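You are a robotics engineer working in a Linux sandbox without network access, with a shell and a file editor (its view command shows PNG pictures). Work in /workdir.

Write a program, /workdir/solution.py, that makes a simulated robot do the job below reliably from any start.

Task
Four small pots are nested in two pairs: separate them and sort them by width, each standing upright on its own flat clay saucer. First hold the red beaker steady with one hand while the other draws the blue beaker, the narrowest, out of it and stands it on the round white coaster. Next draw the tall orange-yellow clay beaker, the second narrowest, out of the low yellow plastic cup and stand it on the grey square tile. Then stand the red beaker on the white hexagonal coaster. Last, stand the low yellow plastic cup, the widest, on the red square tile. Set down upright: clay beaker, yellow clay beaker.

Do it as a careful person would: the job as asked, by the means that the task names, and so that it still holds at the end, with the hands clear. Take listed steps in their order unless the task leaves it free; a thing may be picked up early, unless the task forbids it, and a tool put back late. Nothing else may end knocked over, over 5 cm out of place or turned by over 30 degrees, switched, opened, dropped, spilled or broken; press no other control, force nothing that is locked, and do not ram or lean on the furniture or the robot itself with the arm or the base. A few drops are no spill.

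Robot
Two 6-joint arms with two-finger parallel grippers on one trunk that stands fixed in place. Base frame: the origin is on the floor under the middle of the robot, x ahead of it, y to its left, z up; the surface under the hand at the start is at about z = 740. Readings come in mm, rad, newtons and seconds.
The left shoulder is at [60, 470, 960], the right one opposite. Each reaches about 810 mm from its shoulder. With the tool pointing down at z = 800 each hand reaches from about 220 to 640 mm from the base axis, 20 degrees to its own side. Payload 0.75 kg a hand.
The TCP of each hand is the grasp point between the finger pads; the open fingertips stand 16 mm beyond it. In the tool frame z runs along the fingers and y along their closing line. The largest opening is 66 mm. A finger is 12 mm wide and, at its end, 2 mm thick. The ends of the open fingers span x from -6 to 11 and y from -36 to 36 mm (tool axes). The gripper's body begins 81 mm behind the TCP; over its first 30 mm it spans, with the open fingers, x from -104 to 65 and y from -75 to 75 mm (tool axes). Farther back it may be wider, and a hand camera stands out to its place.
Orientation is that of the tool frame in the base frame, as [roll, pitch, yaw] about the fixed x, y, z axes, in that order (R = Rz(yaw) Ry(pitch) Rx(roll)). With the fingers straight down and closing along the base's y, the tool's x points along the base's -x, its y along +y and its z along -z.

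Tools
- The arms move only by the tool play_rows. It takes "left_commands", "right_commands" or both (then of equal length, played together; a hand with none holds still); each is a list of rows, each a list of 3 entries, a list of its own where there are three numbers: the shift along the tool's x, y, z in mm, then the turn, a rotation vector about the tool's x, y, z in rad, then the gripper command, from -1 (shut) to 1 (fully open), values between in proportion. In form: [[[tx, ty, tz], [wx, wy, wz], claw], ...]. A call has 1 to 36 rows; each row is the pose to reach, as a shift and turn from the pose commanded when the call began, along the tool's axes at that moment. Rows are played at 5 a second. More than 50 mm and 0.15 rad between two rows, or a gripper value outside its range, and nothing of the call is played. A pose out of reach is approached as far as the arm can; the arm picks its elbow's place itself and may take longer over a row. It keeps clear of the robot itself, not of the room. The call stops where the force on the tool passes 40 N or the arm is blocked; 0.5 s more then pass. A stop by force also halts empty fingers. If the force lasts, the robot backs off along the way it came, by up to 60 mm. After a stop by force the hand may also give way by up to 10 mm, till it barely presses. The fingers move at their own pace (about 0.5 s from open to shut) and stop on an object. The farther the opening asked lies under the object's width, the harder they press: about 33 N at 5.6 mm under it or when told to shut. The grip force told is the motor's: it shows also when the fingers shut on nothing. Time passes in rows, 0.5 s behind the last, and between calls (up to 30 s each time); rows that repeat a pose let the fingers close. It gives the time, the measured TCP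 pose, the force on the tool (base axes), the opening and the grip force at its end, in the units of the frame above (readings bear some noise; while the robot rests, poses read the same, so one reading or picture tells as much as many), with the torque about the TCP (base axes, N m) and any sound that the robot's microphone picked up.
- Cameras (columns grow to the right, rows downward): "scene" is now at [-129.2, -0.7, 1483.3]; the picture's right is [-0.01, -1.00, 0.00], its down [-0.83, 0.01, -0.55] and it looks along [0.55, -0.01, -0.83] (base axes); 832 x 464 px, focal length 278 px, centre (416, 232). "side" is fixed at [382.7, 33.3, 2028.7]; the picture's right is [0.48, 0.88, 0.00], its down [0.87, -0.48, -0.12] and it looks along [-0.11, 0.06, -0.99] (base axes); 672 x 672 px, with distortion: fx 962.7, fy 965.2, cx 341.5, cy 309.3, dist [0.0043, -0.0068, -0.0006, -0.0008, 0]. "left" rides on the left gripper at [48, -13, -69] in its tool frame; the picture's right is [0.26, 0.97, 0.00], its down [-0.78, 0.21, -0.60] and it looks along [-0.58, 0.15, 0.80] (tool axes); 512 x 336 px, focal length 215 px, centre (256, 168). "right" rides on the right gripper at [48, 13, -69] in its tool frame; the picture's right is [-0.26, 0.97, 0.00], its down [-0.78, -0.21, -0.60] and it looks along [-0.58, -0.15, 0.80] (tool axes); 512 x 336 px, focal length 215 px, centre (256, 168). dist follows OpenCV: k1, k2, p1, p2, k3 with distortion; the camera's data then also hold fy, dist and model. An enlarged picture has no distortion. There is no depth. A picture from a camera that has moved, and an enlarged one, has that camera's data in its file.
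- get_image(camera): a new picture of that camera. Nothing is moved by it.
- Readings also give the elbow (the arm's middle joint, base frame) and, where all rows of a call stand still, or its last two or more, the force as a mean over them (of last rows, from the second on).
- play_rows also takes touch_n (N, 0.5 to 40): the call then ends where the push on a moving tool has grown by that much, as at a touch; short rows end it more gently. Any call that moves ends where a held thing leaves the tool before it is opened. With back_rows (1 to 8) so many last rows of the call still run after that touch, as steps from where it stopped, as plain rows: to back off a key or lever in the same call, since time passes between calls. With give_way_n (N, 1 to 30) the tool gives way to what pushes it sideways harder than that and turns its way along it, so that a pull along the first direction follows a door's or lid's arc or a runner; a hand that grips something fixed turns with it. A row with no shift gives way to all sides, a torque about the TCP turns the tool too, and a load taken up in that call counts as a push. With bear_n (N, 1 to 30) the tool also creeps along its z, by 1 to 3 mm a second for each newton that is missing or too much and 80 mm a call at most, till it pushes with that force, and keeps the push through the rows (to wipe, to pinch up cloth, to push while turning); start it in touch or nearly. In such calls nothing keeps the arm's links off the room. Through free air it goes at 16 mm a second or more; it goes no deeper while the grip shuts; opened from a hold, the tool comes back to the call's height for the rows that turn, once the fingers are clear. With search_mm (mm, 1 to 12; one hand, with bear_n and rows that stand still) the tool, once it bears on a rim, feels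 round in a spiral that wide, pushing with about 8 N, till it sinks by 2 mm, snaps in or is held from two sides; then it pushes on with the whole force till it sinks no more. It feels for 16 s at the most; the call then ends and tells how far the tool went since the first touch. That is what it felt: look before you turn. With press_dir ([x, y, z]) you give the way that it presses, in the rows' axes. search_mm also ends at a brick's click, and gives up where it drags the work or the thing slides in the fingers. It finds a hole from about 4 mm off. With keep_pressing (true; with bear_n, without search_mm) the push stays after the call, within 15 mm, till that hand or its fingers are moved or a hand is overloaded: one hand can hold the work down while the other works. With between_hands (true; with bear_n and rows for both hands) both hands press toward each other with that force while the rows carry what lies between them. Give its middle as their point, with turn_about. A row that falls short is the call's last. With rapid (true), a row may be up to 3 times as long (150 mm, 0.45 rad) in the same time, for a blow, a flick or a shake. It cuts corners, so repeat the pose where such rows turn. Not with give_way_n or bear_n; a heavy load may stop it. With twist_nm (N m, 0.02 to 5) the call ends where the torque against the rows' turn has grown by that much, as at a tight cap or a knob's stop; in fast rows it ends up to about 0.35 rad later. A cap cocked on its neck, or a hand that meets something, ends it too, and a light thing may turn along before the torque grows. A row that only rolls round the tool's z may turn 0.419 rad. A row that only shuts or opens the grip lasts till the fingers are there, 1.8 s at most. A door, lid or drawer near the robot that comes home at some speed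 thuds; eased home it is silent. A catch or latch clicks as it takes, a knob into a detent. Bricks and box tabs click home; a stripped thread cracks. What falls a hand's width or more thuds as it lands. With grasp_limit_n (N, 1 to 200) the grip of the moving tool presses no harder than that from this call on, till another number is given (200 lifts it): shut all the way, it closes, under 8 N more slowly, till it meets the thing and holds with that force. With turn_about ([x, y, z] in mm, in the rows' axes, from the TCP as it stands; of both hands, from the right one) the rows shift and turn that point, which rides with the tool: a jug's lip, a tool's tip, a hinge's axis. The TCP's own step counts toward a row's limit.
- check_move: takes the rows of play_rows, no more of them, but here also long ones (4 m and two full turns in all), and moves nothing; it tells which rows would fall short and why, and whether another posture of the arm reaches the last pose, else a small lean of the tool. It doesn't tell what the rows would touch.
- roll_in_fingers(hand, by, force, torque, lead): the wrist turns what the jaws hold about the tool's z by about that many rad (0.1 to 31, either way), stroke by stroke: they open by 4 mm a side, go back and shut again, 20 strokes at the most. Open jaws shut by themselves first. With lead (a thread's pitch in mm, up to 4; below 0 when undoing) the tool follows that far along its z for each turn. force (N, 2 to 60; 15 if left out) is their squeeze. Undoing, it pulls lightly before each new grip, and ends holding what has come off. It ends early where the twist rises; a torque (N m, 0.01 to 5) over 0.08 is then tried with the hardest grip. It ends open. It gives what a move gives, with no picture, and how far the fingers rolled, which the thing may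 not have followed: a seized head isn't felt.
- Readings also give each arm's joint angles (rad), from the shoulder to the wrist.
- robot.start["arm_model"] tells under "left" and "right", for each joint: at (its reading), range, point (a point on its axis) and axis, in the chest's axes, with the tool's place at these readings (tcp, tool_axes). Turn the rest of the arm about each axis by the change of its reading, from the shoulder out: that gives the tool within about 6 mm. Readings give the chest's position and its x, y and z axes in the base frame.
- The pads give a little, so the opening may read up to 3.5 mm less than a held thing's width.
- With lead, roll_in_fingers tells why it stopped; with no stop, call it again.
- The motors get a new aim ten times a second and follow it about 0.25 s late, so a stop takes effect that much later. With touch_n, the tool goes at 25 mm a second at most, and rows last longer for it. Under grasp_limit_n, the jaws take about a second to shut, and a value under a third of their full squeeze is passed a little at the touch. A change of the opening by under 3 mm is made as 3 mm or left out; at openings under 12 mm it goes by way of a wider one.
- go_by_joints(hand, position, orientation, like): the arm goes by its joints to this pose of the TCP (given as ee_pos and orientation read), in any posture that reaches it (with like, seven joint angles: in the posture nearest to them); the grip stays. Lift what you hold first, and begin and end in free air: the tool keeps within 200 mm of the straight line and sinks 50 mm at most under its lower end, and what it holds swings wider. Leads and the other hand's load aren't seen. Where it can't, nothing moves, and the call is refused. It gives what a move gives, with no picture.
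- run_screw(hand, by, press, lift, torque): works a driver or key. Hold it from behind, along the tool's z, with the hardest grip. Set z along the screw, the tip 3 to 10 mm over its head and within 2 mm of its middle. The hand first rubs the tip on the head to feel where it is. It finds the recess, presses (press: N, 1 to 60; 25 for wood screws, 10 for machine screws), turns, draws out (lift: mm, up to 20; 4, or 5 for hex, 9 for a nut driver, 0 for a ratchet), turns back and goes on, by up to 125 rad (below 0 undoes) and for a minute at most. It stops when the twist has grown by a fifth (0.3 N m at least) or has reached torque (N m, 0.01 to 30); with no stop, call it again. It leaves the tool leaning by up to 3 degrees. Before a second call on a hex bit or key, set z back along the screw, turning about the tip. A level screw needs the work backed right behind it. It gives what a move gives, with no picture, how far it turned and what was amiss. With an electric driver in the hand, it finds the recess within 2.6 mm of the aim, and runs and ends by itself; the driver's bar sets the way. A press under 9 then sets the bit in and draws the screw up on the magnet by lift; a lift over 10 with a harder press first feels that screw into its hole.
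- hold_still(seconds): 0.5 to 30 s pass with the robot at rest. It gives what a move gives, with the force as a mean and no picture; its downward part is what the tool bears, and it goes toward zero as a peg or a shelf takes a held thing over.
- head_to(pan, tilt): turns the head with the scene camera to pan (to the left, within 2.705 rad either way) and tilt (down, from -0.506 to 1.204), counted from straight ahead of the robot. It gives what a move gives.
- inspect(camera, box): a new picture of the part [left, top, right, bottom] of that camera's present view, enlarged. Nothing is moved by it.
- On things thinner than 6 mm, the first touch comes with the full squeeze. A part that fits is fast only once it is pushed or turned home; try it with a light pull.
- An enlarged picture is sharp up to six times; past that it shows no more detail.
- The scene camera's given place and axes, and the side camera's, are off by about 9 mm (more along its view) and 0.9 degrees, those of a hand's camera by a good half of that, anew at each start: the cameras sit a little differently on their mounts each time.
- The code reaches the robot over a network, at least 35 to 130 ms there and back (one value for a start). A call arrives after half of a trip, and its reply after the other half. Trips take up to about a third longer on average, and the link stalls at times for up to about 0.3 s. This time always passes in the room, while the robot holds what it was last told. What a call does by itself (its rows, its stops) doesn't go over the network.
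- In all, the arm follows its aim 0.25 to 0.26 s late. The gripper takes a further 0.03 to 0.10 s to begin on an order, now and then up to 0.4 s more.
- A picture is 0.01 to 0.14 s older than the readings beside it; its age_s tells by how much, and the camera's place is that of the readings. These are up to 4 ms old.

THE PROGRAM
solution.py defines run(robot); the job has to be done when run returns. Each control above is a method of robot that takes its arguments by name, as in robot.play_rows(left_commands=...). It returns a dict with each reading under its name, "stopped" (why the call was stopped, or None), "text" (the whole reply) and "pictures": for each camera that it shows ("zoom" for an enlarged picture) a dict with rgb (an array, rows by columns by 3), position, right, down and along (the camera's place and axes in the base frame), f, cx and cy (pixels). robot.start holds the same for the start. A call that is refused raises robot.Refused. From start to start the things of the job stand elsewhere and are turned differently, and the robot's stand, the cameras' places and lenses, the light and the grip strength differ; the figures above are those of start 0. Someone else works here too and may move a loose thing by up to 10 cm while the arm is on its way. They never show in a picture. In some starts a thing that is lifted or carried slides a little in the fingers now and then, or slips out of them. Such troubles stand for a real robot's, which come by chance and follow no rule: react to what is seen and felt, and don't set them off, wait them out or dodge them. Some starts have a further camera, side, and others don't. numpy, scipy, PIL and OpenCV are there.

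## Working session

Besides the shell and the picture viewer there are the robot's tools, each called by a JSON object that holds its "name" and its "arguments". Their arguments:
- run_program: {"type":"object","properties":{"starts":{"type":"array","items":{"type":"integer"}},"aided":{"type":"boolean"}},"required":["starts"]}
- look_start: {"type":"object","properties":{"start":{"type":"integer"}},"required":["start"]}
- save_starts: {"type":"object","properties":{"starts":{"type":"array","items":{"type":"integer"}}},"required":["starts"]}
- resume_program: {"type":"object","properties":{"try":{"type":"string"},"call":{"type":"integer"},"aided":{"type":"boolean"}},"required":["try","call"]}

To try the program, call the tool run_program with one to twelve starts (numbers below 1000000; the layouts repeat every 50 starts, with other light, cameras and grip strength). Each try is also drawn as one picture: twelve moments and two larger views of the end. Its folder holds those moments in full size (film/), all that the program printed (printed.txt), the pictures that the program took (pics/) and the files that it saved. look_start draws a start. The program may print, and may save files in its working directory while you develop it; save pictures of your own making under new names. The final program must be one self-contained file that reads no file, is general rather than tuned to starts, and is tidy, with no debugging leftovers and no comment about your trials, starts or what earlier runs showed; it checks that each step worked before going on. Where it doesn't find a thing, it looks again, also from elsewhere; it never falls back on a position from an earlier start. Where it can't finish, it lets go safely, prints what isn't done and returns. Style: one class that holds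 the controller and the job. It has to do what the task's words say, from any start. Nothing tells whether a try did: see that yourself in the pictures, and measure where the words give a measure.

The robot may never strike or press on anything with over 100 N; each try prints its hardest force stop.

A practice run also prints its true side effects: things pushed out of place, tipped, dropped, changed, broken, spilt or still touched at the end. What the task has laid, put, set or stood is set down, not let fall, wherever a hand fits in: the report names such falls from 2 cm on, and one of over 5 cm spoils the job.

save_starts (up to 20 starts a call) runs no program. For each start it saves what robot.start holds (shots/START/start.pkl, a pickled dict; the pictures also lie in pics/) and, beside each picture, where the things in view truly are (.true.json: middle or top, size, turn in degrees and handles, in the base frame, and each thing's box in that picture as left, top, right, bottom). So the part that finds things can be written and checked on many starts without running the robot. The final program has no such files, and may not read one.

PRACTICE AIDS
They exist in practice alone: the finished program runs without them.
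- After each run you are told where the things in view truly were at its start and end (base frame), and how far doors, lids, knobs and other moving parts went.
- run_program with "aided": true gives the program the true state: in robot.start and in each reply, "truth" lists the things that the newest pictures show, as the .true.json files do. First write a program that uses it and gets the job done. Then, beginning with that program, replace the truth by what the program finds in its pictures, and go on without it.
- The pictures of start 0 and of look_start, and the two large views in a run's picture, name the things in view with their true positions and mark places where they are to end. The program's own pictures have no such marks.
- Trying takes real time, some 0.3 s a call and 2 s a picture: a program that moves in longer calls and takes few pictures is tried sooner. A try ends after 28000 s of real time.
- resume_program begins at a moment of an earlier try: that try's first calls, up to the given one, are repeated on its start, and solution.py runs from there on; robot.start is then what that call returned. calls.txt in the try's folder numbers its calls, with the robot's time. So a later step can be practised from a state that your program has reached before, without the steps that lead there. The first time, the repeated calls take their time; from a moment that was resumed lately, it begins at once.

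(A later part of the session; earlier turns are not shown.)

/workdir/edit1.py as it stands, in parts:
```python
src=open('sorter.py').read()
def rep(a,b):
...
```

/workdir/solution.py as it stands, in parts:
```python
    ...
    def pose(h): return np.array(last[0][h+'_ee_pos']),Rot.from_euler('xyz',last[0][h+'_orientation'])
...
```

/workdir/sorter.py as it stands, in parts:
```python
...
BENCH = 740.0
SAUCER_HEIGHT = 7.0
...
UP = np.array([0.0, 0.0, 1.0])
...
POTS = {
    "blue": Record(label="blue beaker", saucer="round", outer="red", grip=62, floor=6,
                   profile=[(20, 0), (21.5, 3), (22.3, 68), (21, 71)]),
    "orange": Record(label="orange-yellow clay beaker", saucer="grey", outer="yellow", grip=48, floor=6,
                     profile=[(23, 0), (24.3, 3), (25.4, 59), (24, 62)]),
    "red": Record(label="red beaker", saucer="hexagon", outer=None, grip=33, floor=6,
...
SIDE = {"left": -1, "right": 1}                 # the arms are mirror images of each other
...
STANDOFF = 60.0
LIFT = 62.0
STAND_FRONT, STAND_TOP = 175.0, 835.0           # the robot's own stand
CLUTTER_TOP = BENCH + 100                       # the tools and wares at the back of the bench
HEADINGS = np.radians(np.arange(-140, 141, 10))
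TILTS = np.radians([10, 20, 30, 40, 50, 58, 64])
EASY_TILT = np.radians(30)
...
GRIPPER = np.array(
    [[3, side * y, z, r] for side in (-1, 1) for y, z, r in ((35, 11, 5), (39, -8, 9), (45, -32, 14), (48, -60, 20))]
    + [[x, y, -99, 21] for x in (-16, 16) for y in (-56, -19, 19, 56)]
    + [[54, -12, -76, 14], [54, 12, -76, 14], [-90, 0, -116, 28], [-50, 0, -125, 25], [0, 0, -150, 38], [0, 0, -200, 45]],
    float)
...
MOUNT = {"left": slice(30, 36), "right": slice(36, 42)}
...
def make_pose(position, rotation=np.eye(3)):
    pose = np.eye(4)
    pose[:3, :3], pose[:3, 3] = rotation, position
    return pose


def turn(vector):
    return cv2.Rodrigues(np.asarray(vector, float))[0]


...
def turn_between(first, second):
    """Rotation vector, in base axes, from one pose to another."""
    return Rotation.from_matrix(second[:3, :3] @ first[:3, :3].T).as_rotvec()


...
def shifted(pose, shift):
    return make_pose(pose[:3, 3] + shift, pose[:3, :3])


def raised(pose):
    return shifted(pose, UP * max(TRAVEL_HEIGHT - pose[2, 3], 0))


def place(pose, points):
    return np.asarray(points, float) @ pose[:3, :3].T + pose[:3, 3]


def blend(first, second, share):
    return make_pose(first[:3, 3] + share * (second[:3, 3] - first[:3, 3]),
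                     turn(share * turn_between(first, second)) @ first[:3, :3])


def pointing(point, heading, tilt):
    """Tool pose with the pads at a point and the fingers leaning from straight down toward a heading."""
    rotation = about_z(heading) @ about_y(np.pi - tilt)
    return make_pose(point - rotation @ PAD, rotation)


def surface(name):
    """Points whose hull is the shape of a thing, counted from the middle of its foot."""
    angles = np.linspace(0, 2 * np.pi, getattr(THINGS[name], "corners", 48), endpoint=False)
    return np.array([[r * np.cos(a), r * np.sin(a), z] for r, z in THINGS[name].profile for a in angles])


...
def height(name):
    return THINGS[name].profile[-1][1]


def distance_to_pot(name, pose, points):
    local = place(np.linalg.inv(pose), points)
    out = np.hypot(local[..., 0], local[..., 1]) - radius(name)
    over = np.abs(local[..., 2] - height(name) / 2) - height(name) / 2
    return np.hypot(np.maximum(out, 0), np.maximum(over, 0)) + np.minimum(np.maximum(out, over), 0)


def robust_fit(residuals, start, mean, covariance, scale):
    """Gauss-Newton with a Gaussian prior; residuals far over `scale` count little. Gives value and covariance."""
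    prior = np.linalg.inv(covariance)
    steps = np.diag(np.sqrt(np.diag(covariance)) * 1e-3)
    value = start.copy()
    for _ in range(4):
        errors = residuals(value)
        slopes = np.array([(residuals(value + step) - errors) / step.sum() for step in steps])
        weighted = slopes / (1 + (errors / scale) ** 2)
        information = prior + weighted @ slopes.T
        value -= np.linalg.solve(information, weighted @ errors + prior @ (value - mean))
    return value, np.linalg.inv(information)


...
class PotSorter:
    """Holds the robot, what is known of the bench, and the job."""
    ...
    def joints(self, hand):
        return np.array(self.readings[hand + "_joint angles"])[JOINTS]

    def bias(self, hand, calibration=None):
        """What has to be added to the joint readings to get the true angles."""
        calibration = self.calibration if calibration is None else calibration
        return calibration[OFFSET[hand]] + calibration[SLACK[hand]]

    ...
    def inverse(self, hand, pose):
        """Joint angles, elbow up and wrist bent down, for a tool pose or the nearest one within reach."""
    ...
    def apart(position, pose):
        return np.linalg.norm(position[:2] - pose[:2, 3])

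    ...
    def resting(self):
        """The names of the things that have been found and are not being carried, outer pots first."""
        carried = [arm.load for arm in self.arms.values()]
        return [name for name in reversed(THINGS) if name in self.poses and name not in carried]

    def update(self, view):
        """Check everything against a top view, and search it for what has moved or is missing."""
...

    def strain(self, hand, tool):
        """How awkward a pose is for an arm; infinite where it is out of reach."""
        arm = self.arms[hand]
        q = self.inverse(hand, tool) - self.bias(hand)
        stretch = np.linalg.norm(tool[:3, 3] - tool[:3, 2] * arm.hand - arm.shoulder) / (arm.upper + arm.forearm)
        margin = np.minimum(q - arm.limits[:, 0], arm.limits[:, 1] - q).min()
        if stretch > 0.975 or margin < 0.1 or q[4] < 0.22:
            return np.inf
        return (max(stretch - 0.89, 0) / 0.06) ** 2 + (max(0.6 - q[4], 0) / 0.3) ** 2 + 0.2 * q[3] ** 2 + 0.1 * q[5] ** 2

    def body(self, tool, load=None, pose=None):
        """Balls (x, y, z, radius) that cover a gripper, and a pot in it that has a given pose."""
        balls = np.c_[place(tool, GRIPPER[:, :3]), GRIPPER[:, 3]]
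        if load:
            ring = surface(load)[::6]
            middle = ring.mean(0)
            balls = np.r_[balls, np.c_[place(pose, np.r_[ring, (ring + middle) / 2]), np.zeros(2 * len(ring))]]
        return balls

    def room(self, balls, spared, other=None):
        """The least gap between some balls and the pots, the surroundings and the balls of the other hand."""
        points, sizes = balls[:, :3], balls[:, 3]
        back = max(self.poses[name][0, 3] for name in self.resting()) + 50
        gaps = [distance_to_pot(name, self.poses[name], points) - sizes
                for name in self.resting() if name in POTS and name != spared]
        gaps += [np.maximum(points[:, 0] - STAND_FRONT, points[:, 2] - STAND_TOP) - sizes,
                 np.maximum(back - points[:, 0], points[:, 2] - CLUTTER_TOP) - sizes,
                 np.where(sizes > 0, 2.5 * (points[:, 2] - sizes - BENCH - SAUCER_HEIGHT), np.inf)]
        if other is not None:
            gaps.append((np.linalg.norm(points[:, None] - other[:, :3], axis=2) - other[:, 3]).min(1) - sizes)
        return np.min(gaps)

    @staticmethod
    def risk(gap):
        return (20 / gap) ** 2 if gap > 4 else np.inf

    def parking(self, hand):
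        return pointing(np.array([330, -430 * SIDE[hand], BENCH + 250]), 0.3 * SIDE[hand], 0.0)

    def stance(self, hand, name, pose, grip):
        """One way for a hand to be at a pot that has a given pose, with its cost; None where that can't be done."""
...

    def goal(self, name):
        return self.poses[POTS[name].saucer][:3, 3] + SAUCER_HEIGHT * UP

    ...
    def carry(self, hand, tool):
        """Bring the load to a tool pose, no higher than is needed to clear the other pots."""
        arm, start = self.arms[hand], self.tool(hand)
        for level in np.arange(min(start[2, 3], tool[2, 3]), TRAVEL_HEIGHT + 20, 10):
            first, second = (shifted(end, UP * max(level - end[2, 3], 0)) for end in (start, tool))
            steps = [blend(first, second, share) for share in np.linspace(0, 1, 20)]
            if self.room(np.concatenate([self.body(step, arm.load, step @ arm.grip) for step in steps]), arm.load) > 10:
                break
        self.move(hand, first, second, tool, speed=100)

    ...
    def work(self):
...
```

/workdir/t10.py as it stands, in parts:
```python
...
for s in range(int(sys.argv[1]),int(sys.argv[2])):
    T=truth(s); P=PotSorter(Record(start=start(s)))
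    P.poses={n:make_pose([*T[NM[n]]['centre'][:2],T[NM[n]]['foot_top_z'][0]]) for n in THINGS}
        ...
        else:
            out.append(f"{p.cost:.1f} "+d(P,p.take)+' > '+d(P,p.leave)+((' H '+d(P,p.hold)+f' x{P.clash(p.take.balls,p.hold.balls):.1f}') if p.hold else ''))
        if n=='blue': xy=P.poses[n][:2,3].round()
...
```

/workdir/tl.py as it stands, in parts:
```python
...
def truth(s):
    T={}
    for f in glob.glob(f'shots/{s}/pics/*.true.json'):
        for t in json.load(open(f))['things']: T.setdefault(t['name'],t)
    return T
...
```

```bash
cd /workdir && cat > ed.py <<'E'
class Ed:
    def __init__(s,f='sorter.py'): s.f=f; s.src=open(f).read()
    def rep(s,a,b):
        assert s.src.count(a)==1,(s.src.count(a),a)
        s.src=s.src.replace(a,b)
    def between(s,a,b,new):
        assert s.src.count(a)==1,(s.src.count(a),a)
        i=s.src.index(a); j=s.src.index(b,i+1) if b else len(s.src)
        s.src=s.src[:i]+new+s.src[j:]
    def save(s): open(s.f,'w').write(s.src)
E
cat > edit2.py <<'E'
from ed import *
e=Ed()
e.between('    def strain(self','    def goal(self','''    def strain(self, hand, tool):
        """How awkward a pose is for an arm; infinite where it is out of reach."""
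        arm = self.arms[hand]
        q = self.inverse(hand, tool) - self.bias(hand)
        stretch = np.linalg.norm(tool[:3, 3] - tool[:3, 2] * arm.hand - arm.shoulder) / (arm.upper + arm.forearm)
        margin = np.minimum(q - arm.limits[:, 0], arm.limits[:, 1] - q).min()
        if stretch > 0.975 or margin < 0.035 or q[4] < 0.22:
            return np.inf
        excess = np.maximum([(stretch - 0.89) / 0.06, (0.15 - margin) / 0.1, (0.55 - q[4]) / 0.25], 0)
        return excess @ excess + 0.3 * q[3] ** 2 + 0.1 * q[5] ** 2

    def gaps(self, balls, spared):
        """The least gaps between some balls and each pot, the robot's stand, the back of the bench and its top."""
        points, sizes = balls[:, :3], balls[:, 3]
        back = max(self.poses[name][0, 3] for name in self.resting()) + 50
        gaps = [distance_to_pot(name, self.poses[name], points) - sizes
                for name in self.resting() if name in POTS and name not in spared]
        gaps += [np.maximum(points[:, 0] - STAND_FRONT, points[:, 2] - STAND_TOP) - sizes,
                 np.maximum(back - points[:, 0], points[:, 2] - CLUTTER_TOP) - sizes,
                 np.where(sizes > 0, 2.5 * (points[:, 2] - sizes - BENCH - SAUCER_HEIGHT), np.inf)]
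        return np.min(gaps, 1)

    def hiding(self, tool, point):
        """How much a gripper is in the way of the scene camera's view of a point."""
        balls, toward = body(tool)[FINGER_BALLS:], self.scene.pose[:3, 3] - point
        aside = np.linalg.norm(np.cross(balls[:, :3] - point, toward), axis=1) / np.linalg.norm(toward)
        return np.clip(1 - (aside - balls[:, 3]).min() / 50, 0, 1.5)

    def parking(self, hand):
        return pointing(np.array([330, -430 * SIDE[hand], BENCH + 250]), 0.3 * SIDE[hand], 0.0)

    def stance(self, hand, name, pose, grip, lift):
        """One way for a hand to be at a pot that has a given pose, with its cost; None where that can't be done."""
        tool = pose @ np.linalg.inv(grip)
        if self.strain(hand, tool) == np.inf:
            return None
        standoff = tool @ make_pose(-STANDOFF * UP)
        above = raised(standoff)
        route = [tool, standoff, shifted(tool, lift * UP), blend(standoff, above, 0.5), above]
        way_in = [blend(self.parking(hand), above, share) for share in (0.4, 0.6, 0.8)]
        balls = np.concatenate([body(step) for step in route])
        spared = [pot for pot in POTS if pot == name or pot in self.poses and self.apart(pose[:3, 3], self.poses[pot]) < 15]
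        cost = (max(self.strain(hand, step) for step in route + way_in) + risk(self.gaps(balls, spared))
                + self.hiding(tool, pose[:3, 3]))
        return Record(hand=hand, grip=grip, tool=tool, balls=balls, cost=cost) if cost < np.inf else None

    def stances(self, hand, name, pose, tilt, lift=LIFT):
        """The ways for a hand to be at a pot, with the fingers leaning by `tilt` from the pot's axis."""
        headings = HEADINGS if pose[2, 2] > 0.9 else [np.arctan2(-pose[2, 1], -pose[2, 0])]
        grips = [np.linalg.inv(pointing(POTS[name].grip * UP, heading, tilt)) for heading in headings]
        return [stance for stance in (self.stance(hand, name, pose, grip, lift) for grip in grips) if stance]

    def plan(self, name, goal, steady):
        """The best way to bring a pot to a goal: stances for taking it, for leaving it and for the other hand."""
        def costs(stances, hold):
            return np.array([stance.cost + (clash(stance.balls, body(hold.tool)) if hold else 0) for stance in stances])

        best, outer = Record(cost=np.inf), POTS[name].outer
        for hand, other in (SIDE, reversed(SIDE)):
            holds = [None]
            if steady:
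                holds = [hold for tilt in TILTS[-4:] for hold in self.stances(other, outer, self.poses[outer], tilt, 0)]
            for tilt in TILTS:
                takes = self.stances(hand, name, self.poses[name], tilt)
                leaves = self.stances(hand, name, make_pose(goal), tilt) if takes else []
                swing = np.array([[np.linalg.norm(turn_between(take.tool, leave.tool)) for leave in leaves] for take in takes])
                for hold in holds if leaves else []:
                    total = (costs(takes, hold)[:, None] + costs(leaves, hold) + 0.7 * swing ** 2
                             + (hold.cost if hold else 0) + 4 * (tilt - EASY_TILT) ** 2)
                    i, j = np.unravel_index(total.argmin(), total.shape)
                    if total[i, j] < best.cost:
                        best = Record(cost=total[i, j], take=takes[i], leave=leaves[j], hold=hold)
        return best if best.cost < np.inf else None

''')
e.rep('''def robust_fit(''','''def body(tool):
    """Balls (x, y, z, radius) that cover a gripper."""
    return np.c_[place(tool, GRIPPER[:, :3]), GRIPPER[:, 3]]


def risk(gaps):
    return np.sum((20 / gaps) ** 2) if np.min(gaps) > 4 else np.inf


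def clash(first, second):
    """The risk that two grippers, given as balls, meet anywhere behind their fingertips."""
    first, second = first[first[:, 3] > 10], second[second[:, 3] > 10]
    return risk((np.linalg.norm(first[:, None, :3] - second[:, :3], axis=2) - first[:, 3:] - second[:, 3]).min() / 2)


def robust_fit(''')
e.rep('''    float)

''','''    float)
FINGER_BALLS = 8

''')
e.rep('''            if self.room(np.concatenate([self.body(step, arm.load, step @ arm.grip) for step in steps]), arm.load) > 10:
''','''            balls = [body(step) for step in steps] + [np.c_[place(step @ arm.grip, shell), np.zeros(len(shell))] for step in steps]
            if self.gaps(np.concatenate(balls), []).min() > 10:
''')
e.rep('''        arm, start = self.arms[hand], self.tool(hand)
        for level''','''        arm, start = self.arms[hand], self.tool(hand)
        shell = np.vstack([surface(arm.load)[::4] * [1, 1, share] for share in (0.5, 1)])
        for level''')
e.save()
E
python3 edit2.py && sed -i "s/T=truth(s); P=PotSorter(Record(start=start(s)))/T=truth(s); P=PotSorter(Record(start=start(s))); P.scene=make_view(P.readings['pictures']['scene'])/; s/P.clash(p.take.balls,p.hold.balls)/clash(p.take.balls,body(p.hold.tool))/" t10.py && python3 t10.py 0 16
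```

```text
0 [320. 189.] 8.4 l h-100 t58 c1.6 q86/57 > l h-90 t58 c1.4 q63/67 H r h90 t50 c3.1 q51/27 x1.4 | 1.2 r h130 t20 c0.5 q23/57 > r h120 t20 c0.6 q27/47 | 3.4 l h-10 t10 c1.3 q-13/31 > l h-20 t10 c1.5 q-5/47 | 3.8 l h-130 t20 c2.4 q23/56 > l h-120 t20 c1.3 q28/45 2.7
1 [370. 190.] 11.9 l h-120 t50 c1.0 q56/66 > l h-50 t50 c3.2 q106/30 H r h50 t58 c5.1 q-73/17 x1.0 | 1.3 r h120 t20 c0.4 q22/59 > r h90 t20 c0.6 q25/44 | 1.5 l h-110 t20 c0.8 q31/41 > l h-110 t20 c0.7 q24/52 | 7.3 r h90 t40 c2.8 q67/29 > r h50 t40 c4.1 q5/21 2.2
2 [370.  90.] 7.0 l h-80 t50 c1.7 q104/31 > l h-80 t50 c1.4 q81/45 H r h110 t58 c2.3 q73/52 x1.0 | 1.2 r h110 t20 c0.5 q26/46 > r h100 t20 c0.5 q30/40 | 2.5 l h-100 t30 c1.0 q46/37 > l h-80 t30 c1.3 q32/36 | 5.6 r h-10 t20 c3.4 q-28/42 > r h10 t20 c2.0 q-16/43 3.1
3 [320. 139.] 9.6 l h-80 t50 c2.1 q115/35 > l h-80 t50 c2.5 q88/39 H r h110 t58 c2.5 q74/47 x1.1 | 2.2 r h30 t10 c1.0 q-7/45 > r h20 t10 c0.7 q-3/37 | 4.1 l h-20 t10 c1.4 q-10/34 > l h-20 t10 c2.2 q-5/58 | 4.1 r h120 t30 c2.2 q43/45 > r h110 t30 c1.9 q34/49 3.0
4 [270. 140.] 12.0 l h-100 t50 c1.9 q93/43 > l h-50 t50 c4.1 q129/33 H r h110 t58 c2.6 q82/42 x2.3 | 1.8 r h120 t20 c0.7 q27/43 > r h110 t20 c1.0 q29/44 | 4.0 l h-110 t20 c1.5 q35/31 > l h-60 t20 c1.9 q10/29 | 4.0 r h120 t30 c2.6 q48/39 > r h110 t30 c1.4 q41/42 2.8
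5 [320. 189.] 11.5 l h-90 t58 c1.9 q100/53 > l h-50 t58 c4.0 q127/46 H r h90 t50 c3.1 q51/27 x1.2 | 1.4 r h130 t20 c0.5 q23/57 > r h120 t20 c0.8 q29/41 | 3.2 l h-10 t10 c1.3 q-13/31 > l h-20 t10 c1.4 q-6/44 | 4.0 l h-130 t20 c2.3 q23/56 > l h-110 t20 c1.5 q28/40 2.6
6 [370. 189.] 8.7 l h-130 t50 c1.1 q49/73 > l h-130 t50 c1.1 q41/80 H r h50 t58 c5.0 q-73/17 x0.9 | 1.2 r h120 t20 c0.4 q22/59 > r h110 t20 c0.7 q26/45 | 3.4 l h0 t20 c1.9 q-33/29 > l h-10 t20 c1.4 q-15/39 | 3.5 l h-120 t30 c2.2 q35/55 > l h-120 t30 c1.3 q39/52 2.5
7 [370.  89.] 7.2 l h-80 t50 c1.7 q104/31 > l h-70 t50 c1.6 q79/43 H r h110 t58 c2.3 q73/52 x1.1 | 2.3 r h20 t20 c1.2 q-21/32 > r h20 t20 c1.0 q-8/41 | 1.6 l h-110 t30 c0.8 q43/44 > l h-120 t30 c0.7 q34/59 | 5.5 r h100 t40 c2.5 q68/39 > r h80 t40 c2.8 q37/37 3.0
8 [370. 190.] 11.8 l h-120 t50 c1.1 q56/66 > l h-50 t50 c3.1 q97/40 H r h50 t58 c5.1 q-73/17 x1.0 | 1.5 r h120 t20 c0.4 q22/59 > r h110 t20 c0.9 q26/50 | 4.1 l h-20 t10 c1.1 q-8/33 > l h-20 t10 c2.5 q-1/37 | 4.2 l h-110 t30 c2.2 q37/47 > l h-80 t30 c1.8 q40/30 2.3
9 [370. 139.] 9.7 l h-90 t58 c1.6 q97/50 > l h-50 t58 c3.4 q113/38 H r h90 t50 c2.2 q61/30 x1.2 | 1.1 r h110 t20 c0.5 q24/49 > r h100 t20 c0.5 q29/41 | 1.4 l h-110 t20 c0.6 q29/42 > l h-110 t20 c0.6 q24/55 | 4.6 r h30 t10 c2.8 q-6/44 > r h30 t10 c1.4 q-2/54 2.8
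10 [320. 139.] 10.8 l h-80 t50 c2.1 q115/35 > l h-50 t50 c4.1 q128/27 H r h110 t58 c2.5 q74/47 x1.1 | 1.2 r h120 t20 c0.5 q26/48 > r h110 t20 c0.6 q31/40 | 2.6 l h-110 t20 c0.9 q32/37 > l h-90 t20 c1.5 q23/40 | 5.2 r h30 t10 c3.0 q-8/41 > r h30 t10 c1.7 q-4/54 2.8
11 [320. 140.] 7.7 l h-90 t50 c1.7 q98/40 > l h-110 t50 c1.3 q61/61 H r h110 t58 c2.5 q74/47 x1.5 | 1.2 r h120 t20 c0.5 q26/48 > r h110 t20 c0.6 q31/41 | 3.9 l h10 t20 c2.0 q-31/38 > l h0 t20 c1.7 q-20/53 | 5.5 r h20 t20 c3.3 q-26/33 > r h20 t20 c2.1 q-16/40 2.8
12 [320.  89.] 10.5 l h-80 t50 c2.2 q118/30 > l h-50 t50 c4.0 q129/29 H r h110 t58 c2.5 q81/47 x1.1 | 1.6 r h120 t20 c0.5 q28/45 > r h110 t20 c1.0 q28/47 | 3.3 l h-10 t20 c1.7 q-28/35 > l h-20 t20 c1.4 q-15/45 | 4.5 l h-100 t30 c2.8 q28/44 > l h-120 t30 c1.6 q39/49 2.7
13 [370. 189.] 11.4 l h-120 t50 c1.0 q56/66 > l h-50 t50 c2.8 q89/38 H r h50 t58 c5.0 q-73/17 x1.0 | 1.0 r h120 t20 c0.4 q22/59 > r h110 t20 c0.5 q28/44 | 2.7 l h-20 t10 c1.0 q-8/33 > l h-20 t10 c1.1 q-4/54 | 3.8 r h120 t30 c2.2 q37/54 > r h90 t30 c1.4 q30/47 2.4
14 [320.  89.] 10.0 l h-80 t50 c2.2 q118/30 > l h-50 t50 c3.6 q120/31 H r h110 t58 c2.4 q81/47 x1.1 | 1.7 r h120 t20 c0.5 q28/45 > r h110 t20 c1.0 q27/49 | 3.3 l h-10 t20 c1.7 q-28/35 > l h-20 t20 c1.4 q-14/47 | 5.4 r h-10 t20 c3.3 q-30/41 > r h10 t20 c1.9 q-19/38 2.8
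15 [370. 190.] 8.7 l h-130 t50 c1.1 q49/73 > l h-120 t50 c1.1 q42/78 H r h50 t58 c5.1 q-73/17 x0.9 | 1.4 r h120 t20 c0.4 q22/59 > r h110 t20 c0.9 q24/56 | 2.8 l h-20 t10 c1.1 q-8/33 > l h-30 t10 c1.2 q-2/51 | 5.6 r h30 t30 c3.2 q-36/26 > r h20 t30 c2.4 q-22/41 2.3
```

```bash
cd /workdir && df -h . | tail -1 && ls runs runs/004_start0 && ls runs/004_start0/pics | head -20 && head -12 runs/004_start0/calls.txt && du -sh runs
```

```text
/dev/vda        252G  1.9G   80G   3% /
runs:
003_start0
004_start0
004_start1
004_start5
004_start7

runs/004_start0:
calls.txt
film
film.png
log.pkl
pics
printed.txt
solution.py
000_left.json
000_left.png
000_right.json
000_right.png
000_scene.json
000_scene.png
000_side.json
000_side.png
005_scene.json
005_scene.png
006_zoom.json
006_zoom.png
007_zoom.json
007_zoom.png
008_zoom.json
008_zoom.png
009_zoom.json
009_zoom.png
010_zoom.json
010_zoom.png
1 1.6 s play_rows
2 4.6 s play_rows
3 5.8 s head_to
4 5.9 s get_image
5 6.0 s inspect
6 6.1 s inspect
7 6.2 s inspect
8 6.3 s inspect
9 6.4 s inspect
10 6.5 s inspect
11 8.3 s play_rows
12 8.4 s get_image
264M	runs
```

```bash
cd /workdir && cat > devtail.py <<'E'


# ======================= dev tail =======================
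import pickle, traceback
NM = {'red': 'red clay beaker', 'blue': 'blue clay beaker', 'orange': 'yellow clay beaker', 'yellow': 'yellow slip cup',
      'round': 'round clay coaster', 'hexagon': 'hexagonal clay coaster', 'grey': 'damp clay tile', 'tile': 'red clay ornament'}
np.set_printoptions(suppress=True, linewidth=200)


class Spy:
    def __init__(s, robot):
        s.robot, s.start, s.Refused, s.calls, s.truth, s.clock = robot, robot.start, robot.Refused, [], {}, 0
        s.note(robot.start)

    def note(s, r):
        for t in r.get('truth') or []:
            s.truth[t['name']] = t
        s.clock = r.get('clock', s.clock)

    def __getattr__(s, name):
        def call(**kw):
            try:
                r = getattr(s.robot, name)(**kw)
            except s.Refused as e:
                s.calls.append((name, kw, str(e)))
                raise
            s.calls.append((name, kw, r))
            s.note(r)
            return r
        return call


def instrument(P, spy, out):
    def log(*a):
        out.write(f'[{len(spy.calls)} {spy.clock:.0f}s] ' + ' '.join(str(x) for x in a) + '\n')
        out.flush()

    def err(n, pose):
        t = spy.truth.get(NM[n])
        if t is None:
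            return ''
        mid = place(pose, [0, 0, height(n) / 2 if n in POTS else 3.5])
        return f"err {(mid - t['centre']).round(1)} tilt {np.degrees(np.arccos(min(pose[2, 2], 1))):.1f}/{t.get('tilt', 0)}"

    def wrap(name, before=None, after=None):
        if not hasattr(P, name):
            return
        f = getattr(P, name)

        def g(*a, **k):
            if before:
                before(*a, **k)
            r = f(*a, **k)
            if after:
                after(r, *a, **k)
            return r
        setattr(P, name, g)

    def d(st):
        z = st.tool[:3, 2]
        return f"{st.hand} h{np.degrees(np.arctan2(z[1], z[0])):.0f} t{np.degrees(np.arccos(-z[2])):.0f} c{st.cost:.1f}"

    last = {}
    wrap('fit', after=lambda r, n, *a, **k: last.update(r=r))
    wrap('move', after=lambda r, h, *p, **k: log('  move', h, p[-1][:3, 3].round(), 'off', (P.tool(h)[:3, 3] - p[-1][:3, 3]).round(1),
         np.degrees(np.linalg.norm(turn_between(P.tool(h), p[-1]))).round(1), 'F', P.readings[h + '_ft_force']))
    wrap('settle', after=lambda r, h, p, *a, **k: log('  settle', h, 'off', (P.tool(h)[:3, 3] - p[:3, 3]).round(1)))
    wrap('hand_view', before=lambda h: last.update(t=P.tool(h)),
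         after=lambda r, h: log('  view', h, r.matched, (P.tool(h)[:3, 3] - last['t'][:3, 3]).round(1)))
    wrap('match_fingers', after=lambda r, h, v: log('fingers', h, r, P.calibration[MOUNT[h]][:3].round(1)))
    wrap('track', after=lambda r, n, v, *a: len(v) > 1 and log('  track', n, r, f"shown {last['r'].shown:.2f} sup {last['r'].support:.2f}", err(n, last['r'].pose)))
    wrap('update', after=lambda r, *a: log('update', *[f'\n      {n} {p[:3, 3].round()} {err(n, p)}' for n, p in P.poses.items()]))
    wrap('measure_load', after=lambda r, h, *a: log('  load', P.arms[h].load, f"shown {last['r'].shown:.2f} sup {last['r'].support:.2f}",
         err(P.arms[h].load, last['r'].pose), 'in hand', P.arms[h].grip[:3, 3].round(1), 'foot z', P.poses[P.arms[h].load][2, 3].round(1)))
    wrap('set_fingers', after=lambda r, h, o, **k: log('  fingers', h, o, P.readings[h + '_width'], P.readings[h + '_gripper_force']))
    wrap('plan', after=lambda p, n, *a: log('PLAN', n, p and f"{p.cost:.1f} {d(p.take)} > {d(p.leave)} " + (d(p.hold) if p.hold else '')))
    for name in ('grasp', 'lift', 'set_down', 'let_go', 'recover', 'survey', 'calibrate'):
        wrap(name, before=lambda *a, name=name, **k: log(name.upper(), *[x for x in a if isinstance(x, str)]))
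    return log


def run(robot):
    spy = Spy(robot)
    P = PotSorter(spy)
    log = instrument(P, spy, open('log.txt', 'w'))
    try:
        P.work()
    except Exception:
        log(traceback.format_exc())
        print(traceback.format_exc()[-300:])
    pickle.dump((robot.start, spy.calls), open('log.pkl', 'wb'))
E
cat > mk.sh <<'E'
#!/bin/sh
cd /workdir; cat sorter.py devtail.py > solution.py; python3 -c "import solution"
E
chmod +x mk.sh && ./mk.sh
```

```text
(no output)
```

{"name": "run_program", "arguments": {"starts": [0], "aided": true}}

```text
start 0: the program ran to its end; ended at 102 s after 66 calls; force stops 0; side effects: finished red is still touched; picture: runs/005_start0/film.png
truly, at the start (base frame, mm): red clay beaker middle [319.0, 190.0, 767.0], turned -90.0 degrees; blue clay beaker middle [320.0, 189.0, 781.0], turned -90.0 degrees; round clay coaster middle [378.0, 378.0, 743.0], turned -129.0 degrees; yellow clay beaker middle [320.0, -10.0, 775.0], turned -90.0 degrees; damp clay tile middle [343.0, -140.0, 743.0], turned 91.0 degrees; hexagonal clay coaster middle [446.0, 125.0, 743.0], turned 87.0 degrees; yellow slip cup middle [320.0, -10.0, 756.0], turned -90.0 degrees; red clay ornament middle [331.0, 92.0, 743.0], turned 123.0 degrees; wheel speed dial middle [595.0, 330.0, 794.0], turned to 0.0 degrees (shut 0.0, open 120.0); kitchen scale tare button middle [534.0, 485.0, 759.0], slid to -0.0 (shut 0.0, open 2.0); wheel head middle [700.0, 330.0, 838.0], turned to 0.0 degrees (shut 0.0, open 180.0); mini pottery wheel middle [670.0, 330.0, 787.0], turned -90.0 degrees; damp clay cup middle [640.0, 185.0, 774.0], turned -90.0 degrees; kitchen scale middle [620.0, 540.0, 749.0], turned -90.0 degrees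; dry clay vase middle [555.0, 30.0, 780.0], turned -90.0 degrees; ware board middle [595.0, 105.0, 744.0], turned -90.0 degrees
truly, at the end (base frame, mm): red clay beaker middle [319.0, 192.0, 770.0], turned -90.0 degrees; blue clay beaker middle [319.0, 192.0, 785.0], turned -89.0 degrees; round clay coaster middle [378.0, 378.0, 743.0], turned -129.0 degrees; yellow clay beaker middle [320.0, -10.0, 775.0], turned -90.0 degrees; damp clay tile middle [343.0, -140.0, 743.0], turned 91.0 degrees; hexagonal clay coaster middle [446.0, 125.0, 743.0], turned 87.0 degrees; yellow slip cup middle [320.0, -10.0, 756.0], turned -90.0 degrees; red clay ornament middle [331.0, 92.0, 743.0], turned 123.0 degrees; dry clay vase middle [555.0, 30.0, 780.0], turned -90.0 degrees; ware board middle [595.0, 105.0, 744.0], turned -90.0 degrees; wheel speed dial middle [595.0, 330.0, 794.0], turned to 0.0 degrees (shut 0.0, open 120.0); damp clay cup middle [640.0, 185.0, 774.0], turned -90.0 degrees; damp clay bowl middle [642.0, 100.0, 762.0], turned -90.0 degrees; unpainted clay star middle [648.0, 24.0, 752.0], turned -90.0 degrees; mini pottery wheel middle [670.0, 330.0, 787.0], turned -90.0 degrees; top drawer middle [451.0, 410.0, 507.0], slid to 0.0 (shut 0.0, open 304.0)
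truly, parts that move: wheel speed dial turns from 0 (shut) to 120 (open) degrees: 0 at the start, 0 to 0 on the way, 0 at the end; kitchen scale tare button slides from 0 (shut) to 2 (open) mm: -0 at the start, -0 to -0 on the way, -0 at the end; wheel head turns from 0 (shut) to 180 (open) degrees: 0 at the start, 0 to 0 on the way, 0 at the end; top drawer slides from 0 (shut) to 304 (open) mm: 0 at the start, 0 to 0 on the way, 0 at the end
872, in grasp
    self.confirm(hand, name)
    ~~~~~~~~~~~~^^^^^^^^^^^^
  File "solution.py", line 860, in confirm
    for pot in [POTS[name].outer] * self.nested(name) + [name]:
               ~~~~~~~~~~~~~~~~~~~^~~~~~~~~~~~~~~~~~~
TypeError: can't multiply sequence by non-int of type 'numpy.bool'
```

```bash
cd /workdir && cat runs/005_start0/log.txt | head -150
```

```text
[0 0s] CALIBRATE
[1 3s]   move left [333. 429. 997.] off [-0.2 -4.3  3.7] 1.1 F [12.1, -2.5, 3.8]
[2 7s]   move right [ 333. -429.  997.] off [0.1 0.5 0.8] 1.7 F [13.4, 3.5, 4.0]
[9 12s]   move left [343. 240. 907.] off [2.7 1.3 2.4] 0.5 F [-7.8, 8.2, 0.5]
[10 12s]   view left True [-3.6 -4.6 -0.3]
[11 18s]   move left [380. 189. 908.] off [ 1.  -0.6  0.9] 0.4 F [-11.6, 7.1, -1.8]
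[12 18s]   view left True [-0.4  0.  -1.1]
[13 22s]   move left [339. 121. 907.] off [1.  1.4 0.1] 0.5 F [8.8, -8.7, -3.3]
[14 22s]   view left True [-1.7 -0.6 -0.5]
[15 28s]   move left [403. 171. 907.] off [-0.6 -0.6 -1.5] 0.8 F [-13.9, 10.3, -1.7]
[16 28s]   view left True [ 3.1 -0.4  4.1]
[16 28s] fingers left True [ 3.5 -0.6 -3.9]
[17 33s]   move left [333. 429. 997.] off [-3.4  0.2 -0.3] 0.4 F [11.9, -2.6, 1.6]
[18 36s]   move right [ 343. -160.  907.] off [-1.1  0.  -2.2] 0.8 F [-11.0, -13.4, -1.6]
[19 36s]   view right True [ 2.3 -5.6  3.4]
[20 42s]   move right [ 380. -109.  908.] off [-0.4  0.7 -1.8] 0.5 F [-13.5, -10.6, -1.3]
[21 42s]   view right True [-0.3  1.1 -2.3]
[22 46s]   move right [339. -41. 907.] off [ 1.7 -0.5 -3.1] 0.9 F [5.1, 7.9, 1.7]
[23 46s]   view right True [-2.3  3.4 -6.7]
[24 52s]   move right [403. -91. 907.] off [-1.2  1.1 -3.8] 0.8 F [-17.5, -17.0, -3.4]
[25 52s]   view right True [-0.8  2.3  3.9]
[25 52s] fingers right True [-7.2  3.  -6.8]
[26 57s]   move right [ 333. -429.  997.] off [-2.6  1.1  0.1] 1.0 F [13.5, 2.3, 2.7]
[26 57s] SURVEY
[30 57s] update 
      blue [319. 188. 746.] err [-0.6 -0.6  0.5] tilt 0.0/0 
      orange [320. -10. 744.] err [-0.3  0.3  0. ] tilt 0.0/0 
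      red [320. 189. 740.] err [ 1.2 -0.9 -0.5] tilt 0.0/0 
      yellow [320. -10. 740.] err [-0.3  0.4  0.3] tilt 0.0/0 
      round [378. 376. 740.] err [-0.1 -2.   0.5] tilt 0.0/0 
      grey [ 343. -139.  740.] err [-0.   1.   0.5] tilt 0.0/0 
      hexagon [445. 125. 740.] err [-0.9 -0.3  0.5] tilt 0.0/0 
      tile [332.  92. 740.] err [ 0.5 -0.4  0.5] tilt 0.0/0
[30 57s] PLAN blue 8.4 left h-100 t58 c1.6 > left h-90 t58 c1.4 right h90 t50 c3.0
[30 57s] GRASP red
[31 66s]   move right [320. 140. 900.] off [  0.6  -3.6 -12.7] 1.3 F [-11.0, -18.9, 3.7]
[32 66s]   view right True [-0.8  0.4 -0.1]
[33 66s]   track red True shown 0.97 sup 0.89 err [ 1.  -1.2 -0.5] tilt 0.0/0
[34 70s]   move right [320. 139. 818.] off [ -2.4  -2.1 -11.6] 0.7 F [2.8, 1.4, 4.7]
[39 74s]   settle right off [1.6 1.4 2. ]
[40 74s]   view right True [ 0.5 -0.3  1.1]
[41 74s]   track red True shown 1.48 sup 0.86 err [ 1.  -1.2 -0.5] tilt 0.0/0
[42 77s]   move right [320. 161. 780.] off [ 0.7 -0.5  3.6] 0.7 F [-9.8, -19.4, 7.5]
[43 78s]   settle right off [-0.1  0.  -0.5]
[44 78s]   view right True [-0.2  0.   0. ]
[45 78s]   track red True shown 1.50 sup 0.75 err [ 1.1 -1.2 -0.5] tilt 0.0/0
[46 80s]   move right [320. 161. 780.] off [ 1.2 -0.2  0. ] 0.4 F [-12.0, -18.9, 7.8]
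[51 85s]   settle right off [-0.4 -1.  -1.3]
[52 85s]   view right True [-0.5  0.5  0.7]
[53 85s]   track red True shown 1.50 sup 0.76 err [ 1.2 -1.1 -0.5] tilt 0.0/0
[54 87s]   move right [320. 185. 780.] off [3.2 2.1 4.3] 0.5 F [-12.8, -23.0, 8.0]
[59 92s]   settle right off [-0.2 -3.4 -4.3]
[60 92s]   view right True [ 0.3 -0.   1. ]
[61 92s]   track red True shown 1.32 sup 0.72 err [ 0.9 -1.3 -0.5] tilt 0.0/0
[62 94s]   settle right off [-0.2 -0.6 -0.6]
[63 96s]   fingers right 0 54.7 33.2
[63 96s] GRASP blue
[64 101s]   move left [329. 243. 900.] off [ 4.5 -1.4  0.3] 0.3 F [-10.4, 3.4, 2.5]
[65 101s]   view left True [-1.6 -0.5  0.7]
[66 101s] Traceback (most recent call last):
  File "solution.py", line 1058, in run
    P.work()
    ~~~~~~^^
  File "solution.py", line 967, in work
    self.transfer(left[0])
    ~~~~~~~~~~~~~^^^^^^^^^
  File "solution.py", line 953, in transfer
    self.grasp(name, plan.take)
    ~~~~~~~~~~^^^^^^^^^^^^^^^^^
  File "solution.py", line 1024, in g
    r = f(*a, **k)
  File "solution.py", line 872, in grasp
    self.confirm(hand, name)
    ~~~~~~~~~~~~^^^^^^^^^^^^
  File "solution.py", line 860, in confirm
    for pot in [POTS[name].outer] * self.nested(name) + [name]:
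               ~~~~~~~~~~~~~~~~~~~^~~~~~~~~~~~~~~~~~~
TypeError: can't multiply sequence by non-int of type 'numpy.bool'
```

View /workdir/runs/005_start0/film.png

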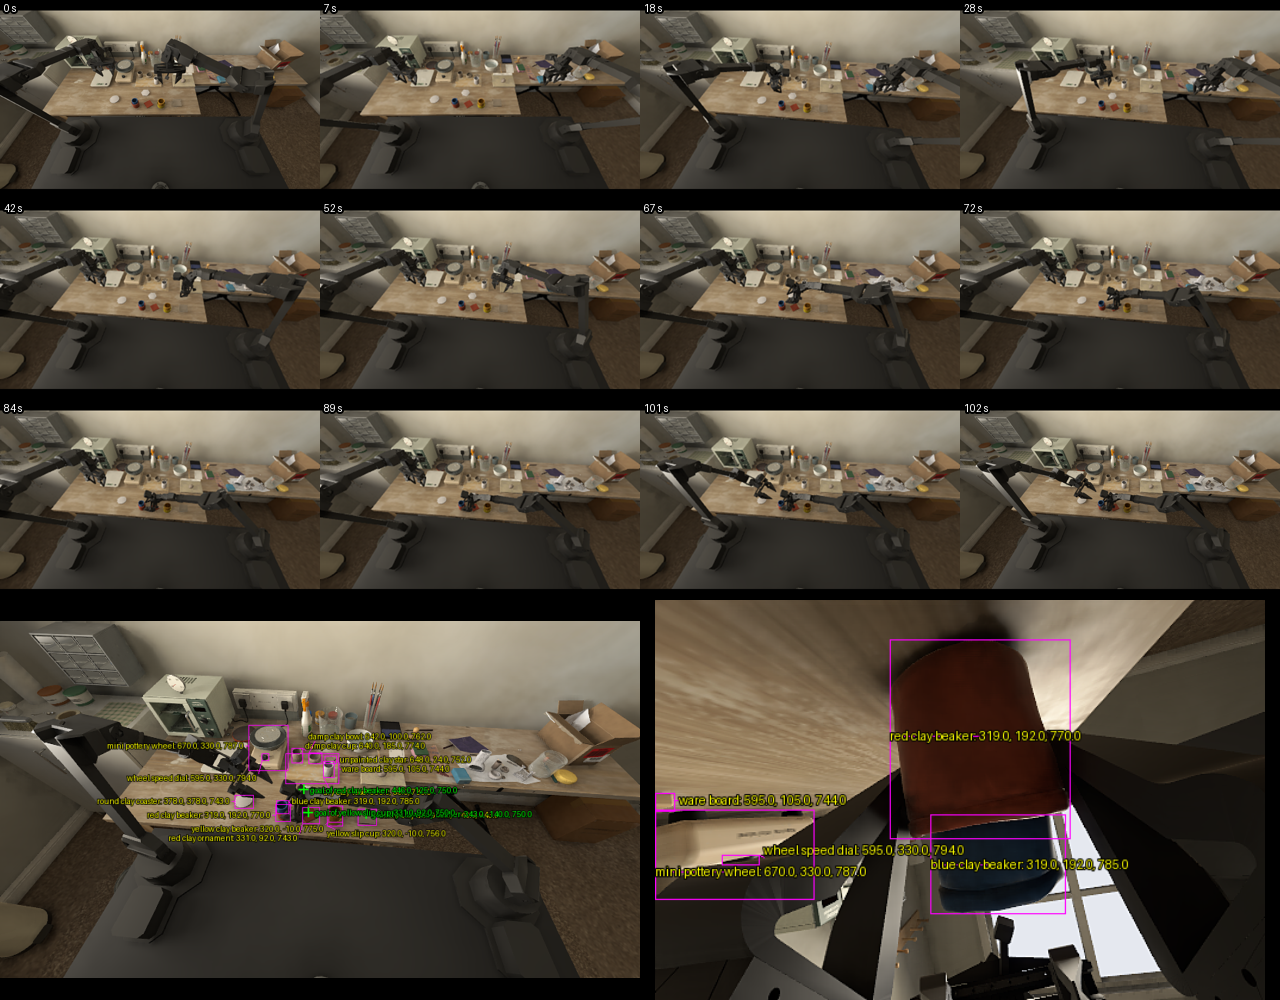

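```bash
cd /workdir && cat > lag.py <<'E'
import pickle,sys; from sorter import *
np.set_printoptions(suppress=True,linewidth=220,precision=2)
def table(f):
    st,calls=pickle.load(open(f,'rb')); P=PotSorter(Record(start=st))
    cmd={h:P.tool(h) for h in SIDE}; out=[]
    for k,(n,kw,r) in enumerate(calls):
        if isinstance(r,str) or 'left_ee_pos' not in r: continue
        for h in SIDE:
            rows=kw.get(h+'_commands')
            P.readings=r
            if rows:
                path=[P.inverse(h,cmd[h]@make_pose(a,turn(b))) for a,b,_ in rows]
                cmd[h]=cmd[h]@make_pose(rows[-1][0],turn(rows[-1][1]))
            else: path=[]
            out.append(Record(k=k+1,h=h,t=r['clock'],c=P.inverse(h,cmd[h]),q=P.joints(h),path=path,F=r[h+'_ft_force'],r=r))
    return P,out
if __name__=='__main__':
    P,out=table(sys.argv[1]); h=sys.argv[2]; last=None
    for o in out:
        if o.h!=h: continue
        if last is not None and (o.path or np.abs(o.q-last.q).max()>1e-4): print(o.k,o.t,len(o.path),'dc',np.degrees(o.c-last.c),'dq',np.degrees(o.q-last.q),'lag',np.degrees(o.c-o.q),'q',np.degrees(o.q[1:3]).round())
        last=o
E
python3 lag.py runs/005_start0/log.pkl right
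```

```text
2 7.0 19 dc [-53.47 -41.06  62.74   0.64 -23.55 -70.84] dq [-54.32 -40.11  62.4    1.6  -23.55 -71.73] lag [ 0.85 -0.95  0.46 -0.96 -0.12  0.9 ] q [-15. 118.]
3 8.2 0 dc [0. 0. 0. 0. 0. 0.] dq [ 0.   -0.11  0.11  0.    0.    0.  ] lag [ 0.85 -0.83  0.35 -0.96 -0.12  0.9 ] q [-15. 118.]
9 12.4 0 dc [0. 0. 0. 0. 0. 0.] dq [-0.11  0.    0.11  0.    0.    0.  ] lag [ 0.96 -0.83  0.23 -0.96 -0.12  0.9 ] q [-15. 118.]
11 18.4 0 dc [0. 0. 0. 0. 0. 0.] dq [ 0.   -0.06  0.17  0.   -0.06  0.  ] lag [ 0.96 -0.78  0.06 -0.96 -0.06  0.9 ] q [-15. 118.]
13 22.1 0 dc [0. 0. 0. 0. 0. 0.] dq [ 0.   -0.11  0.    0.    0.    0.  ] lag [ 0.96 -0.66  0.06 -0.96 -0.06  0.9 ] q [-15. 118.]
15 28.0 0 dc [0. 0. 0. 0. 0. 0.] dq [ 0.   -0.11  0.    0.    0.    0.  ] lag [ 0.96 -0.55  0.06 -0.96 -0.06  0.9 ] q [-15. 118.]
17 32.7 0 dc [0. 0. 0. 0. 0. 0.] dq [-0.11  0.    0.11  0.    0.    0.  ] lag [ 1.08 -0.55 -0.05 -0.96 -0.06  0.9 ] q [-15. 118.]
18 36.5 16 dc [ 39.73  34.08 -22.13  -1.47  -9.92  57.03] dq [ 40.62  32.6  -21.49  -2.01 -10.14  57.52] lag [ 0.19  0.93 -0.69 -0.43  0.17  0.4 ] q [18. 97.]
20 42.3 22 dc [ -3.66   3.35  -2.86  14.77 -14.69 -90.25] dq [ -3.38   3.32  -2.92  14.38 -14.55 -90.01] lag [-0.09  0.95 -0.63 -0.04  0.02  0.16] q [21. 94.]
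22 46.1 13 dc [ 14.19  -4.6   12.09 -22.53 -28.24  56.9 ] dq [ 13.87  -3.32  10.71 -22.8  -27.5   57.01] lag [ 0.24 -0.32  0.75  0.23 -0.71  0.05] q [ 18. 105.]
24 52.0 23 dc [-13.42  19.21 -39.79  15.88  57.17  52.99] dq [-13.06  18.33 -38.73  16.33  56.38  52.77] lag [-0.11  0.55 -0.31 -0.22  0.08  0.28] q [36. 66.]
26 56.9 18 dc [-37.14 -52.34  53.44  -5.46  -4.14 -77.03] dq [-37.82 -51.34  52.83  -4.53  -3.78 -77.58] lag [ 0.56 -0.45  0.31 -1.16 -0.27  0.83] q [-15. 119.]
31 66.5 26 dc [ 51.76  59.12 -48.85  48.21 -45.69 -55.33] dq [ 51.91  58.21 -48.41  46.29 -45.49 -54.03] lag [ 0.41  0.45 -0.12  0.76 -0.47 -0.47] q [43. 70.]
34 69.5 8 dc [  0.19   7.99   2.54  15.04  -6.47 -16.97] dq [  0.4    7.91   2.01  15.81  -6.65 -17.65] lag [ 0.19  0.54  0.41 -0.01 -0.29  0.21] q [51. 72.]
35 70.5 2 dc [-0.43 -1.94 -0.97 -0.92  0.69  1.42] dq [-0.11  0.   -0.92 -2.69  0.63  3.38] lag [-0.12 -1.4   0.36  1.76 -0.23 -1.75] q [51. 71.]
36 71.5 2 dc [-0.01 -0.88  1.04  1.87 -0.62 -2.04] dq [-0.11 -0.11  0.    1.43 -0.4  -1.6 ] lag [-0.02 -2.17  1.4   2.2  -0.45 -2.19] q [51. 71.]
37 72.5 2 dc [ 0.41 -0.77  0.54  0.34  0.64 -0.35] dq [ 0.29 -0.8   0.74  1.15  0.11 -0.97] lag [ 0.11 -2.14  1.19  1.4   0.08 -1.56] q [50. 72.]
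38 73.5 2 dc [-0.4   0.39 -1.13 -0.75  0.03  0.61] dq [-0.06  0.   -0.23 -1.15  0.17  0.8 ] lag [-0.23 -1.75  0.29  1.79 -0.06 -1.75] q [50. 72.]
39 74.5 2 dc [-0.13  0.41  0.09  0.74 -0.66 -0.6 ] dq [-0.11  0.    0.    1.55 -0.69 -1.43] lag [-0.25 -1.34  0.37  0.98 -0.04 -0.92] q [50. 72.]
42 76.9 6 dc [ 1.69  9.72 -8.78 -2.34 -0.87  3.27] dq [ 1.2   7.79 -7.91 -1.09 -0.8   1.72] lag [ 0.24  0.59 -0.5  -0.27 -0.11  0.62] q [58. 64.]
43 77.9 2 dc [ 0.03  0.64 -0.82 -1.31  0.62  1.61] dq [ 0.11  0.63 -0.8  -1.78  0.29  2.18] lag [ 0.15  0.59 -0.51  0.2   0.23  0.06] q [58. 63.]
46 79.6 3 dc [-0.45  0.01 -0.01  0.82  0.17 -0.57] dq [-0.23  0.11 -0.29  0.11  0.4   0.23] lag [-0.08  0.49 -0.24  0.91 -0.01 -0.74] q [58. 63.]
47 80.7 2 dc [ 0.4  -1.1   1.15  0.43 -0.7  -0.75] dq [ 0.11  0.    0.52  0.8  -0.17 -1.03] lag [ 0.21 -0.61  0.4   0.53 -0.54 -0.45] q [58. 63.]
48 81.7 2 dc [ 0.01 -1.04 -1.03 -0.74 -0.05  0.6 ] dq [ 0.11  0.   -0.29 -0.74 -0.23  0.23] lag [ 0.11 -1.65 -0.34  0.54 -0.37 -0.08] q [58. 63.]
49 82.7 2 dc [-0.41 -0.1   0.38  0.68  0.7   0.07] dq [-0.23  0.   -0.11 -0.29  0.29  1.26] lag [-0.07 -1.76  0.15  1.5   0.05 -1.28] q [58. 63.]
50 83.8 2 dc [ 0.4  -0.1   0.66  0.66 -0.63 -1.22] dq [ 0.11  0.    0.4   1.32 -0.4  -1.66] lag [ 0.21 -1.85  0.4   0.85 -0.18 -0.83] q [58. 63.]
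51 84.8 2 dc [ 0.01 -0.11 -1.03 -0.76  0.64  0.62] dq [ 0.   -0.11 -0.11 -1.09  0.4   0.69] lag [ 0.22 -1.85 -0.51  1.17  0.06 -0.9 ] q [58. 63.]
54 87.0 5 dc [  1.13   7.06 -10.44 -10.18   2.04  11.92] dq [  0.97   5.1  -11.52 -10.31   2.41  12.09] lag [ 0.38  0.11  0.56  1.3  -0.31 -1.06] q [63. 52.]
55 88.0 2 dc [ 0.16 -1.98  1.16  0.8  -0.56 -0.7 ] dq [ 0.34  0.11  0.4   0.92 -0.17 -0.92] lag [ 0.19 -1.98  1.32  1.19 -0.7  -0.85] q [63. 52.]
56 89.0 2 dc [-0.44 -0.3   0.68 -0.75 -0.15  0.6 ] dq [-0.34  0.    1.32 -0.11 -0.63  0.  ] lag [ 0.09 -2.27  0.69  0.55 -0.23 -0.25] q [63. 53.]
57 90.0 2 dc [ 0.4  -0.31 -1.13 -0.08  0.7   0.28] dq [ 0.11 -0.34 -0.57 -0.92  1.03  1.15] lag [ 0.38 -2.24  0.13  1.39 -0.55 -1.12] q [63. 53.]
58 91.1 2 dc [ 0.04  0.46 -0.06  0.88 -0.63 -0.91] dq [ 0.23  0.   -0.4   1.09 -0.8  -0.92] lag [ 0.19 -1.78  0.47  1.19 -0.38 -1.11] q [63. 52.]
59 92.1 2 dc [-0.44  0.46  1.07 -0.78  0.65  0.38] dq [-0.34  0.    0.97 -0.29  0.52 -0.11] lag [ 0.1  -1.32  0.56  0.69 -0.25 -0.61] q [63. 53.]
62 93.8 2 dc [ 0.46  0.6  -0.88  0.82 -0.8   0.17] dq [ 0.23 -0.06 -0.11  0.57 -0.63 -0.17] lag [ 0.33 -0.66 -0.2   0.94 -0.42 -0.27] q [63. 53.]
63 95.8 5 dc [0. 0. 0. 0. 0. 0.] dq [ 0.    0.   -0.46 -0.17  0.23  0.46] lag [ 0.33 -0.66  0.26  1.11 -0.65 -0.73] q [63. 53.]
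64 101.4 0 dc [0. 0. 0. 0. 0. 0.] dq [ 0.11  0.06 -0.11  0.11  0.   -0.06] lag [ 0.21 -0.72  0.37  1.   -0.65 -0.67] q [63. 53.]
```

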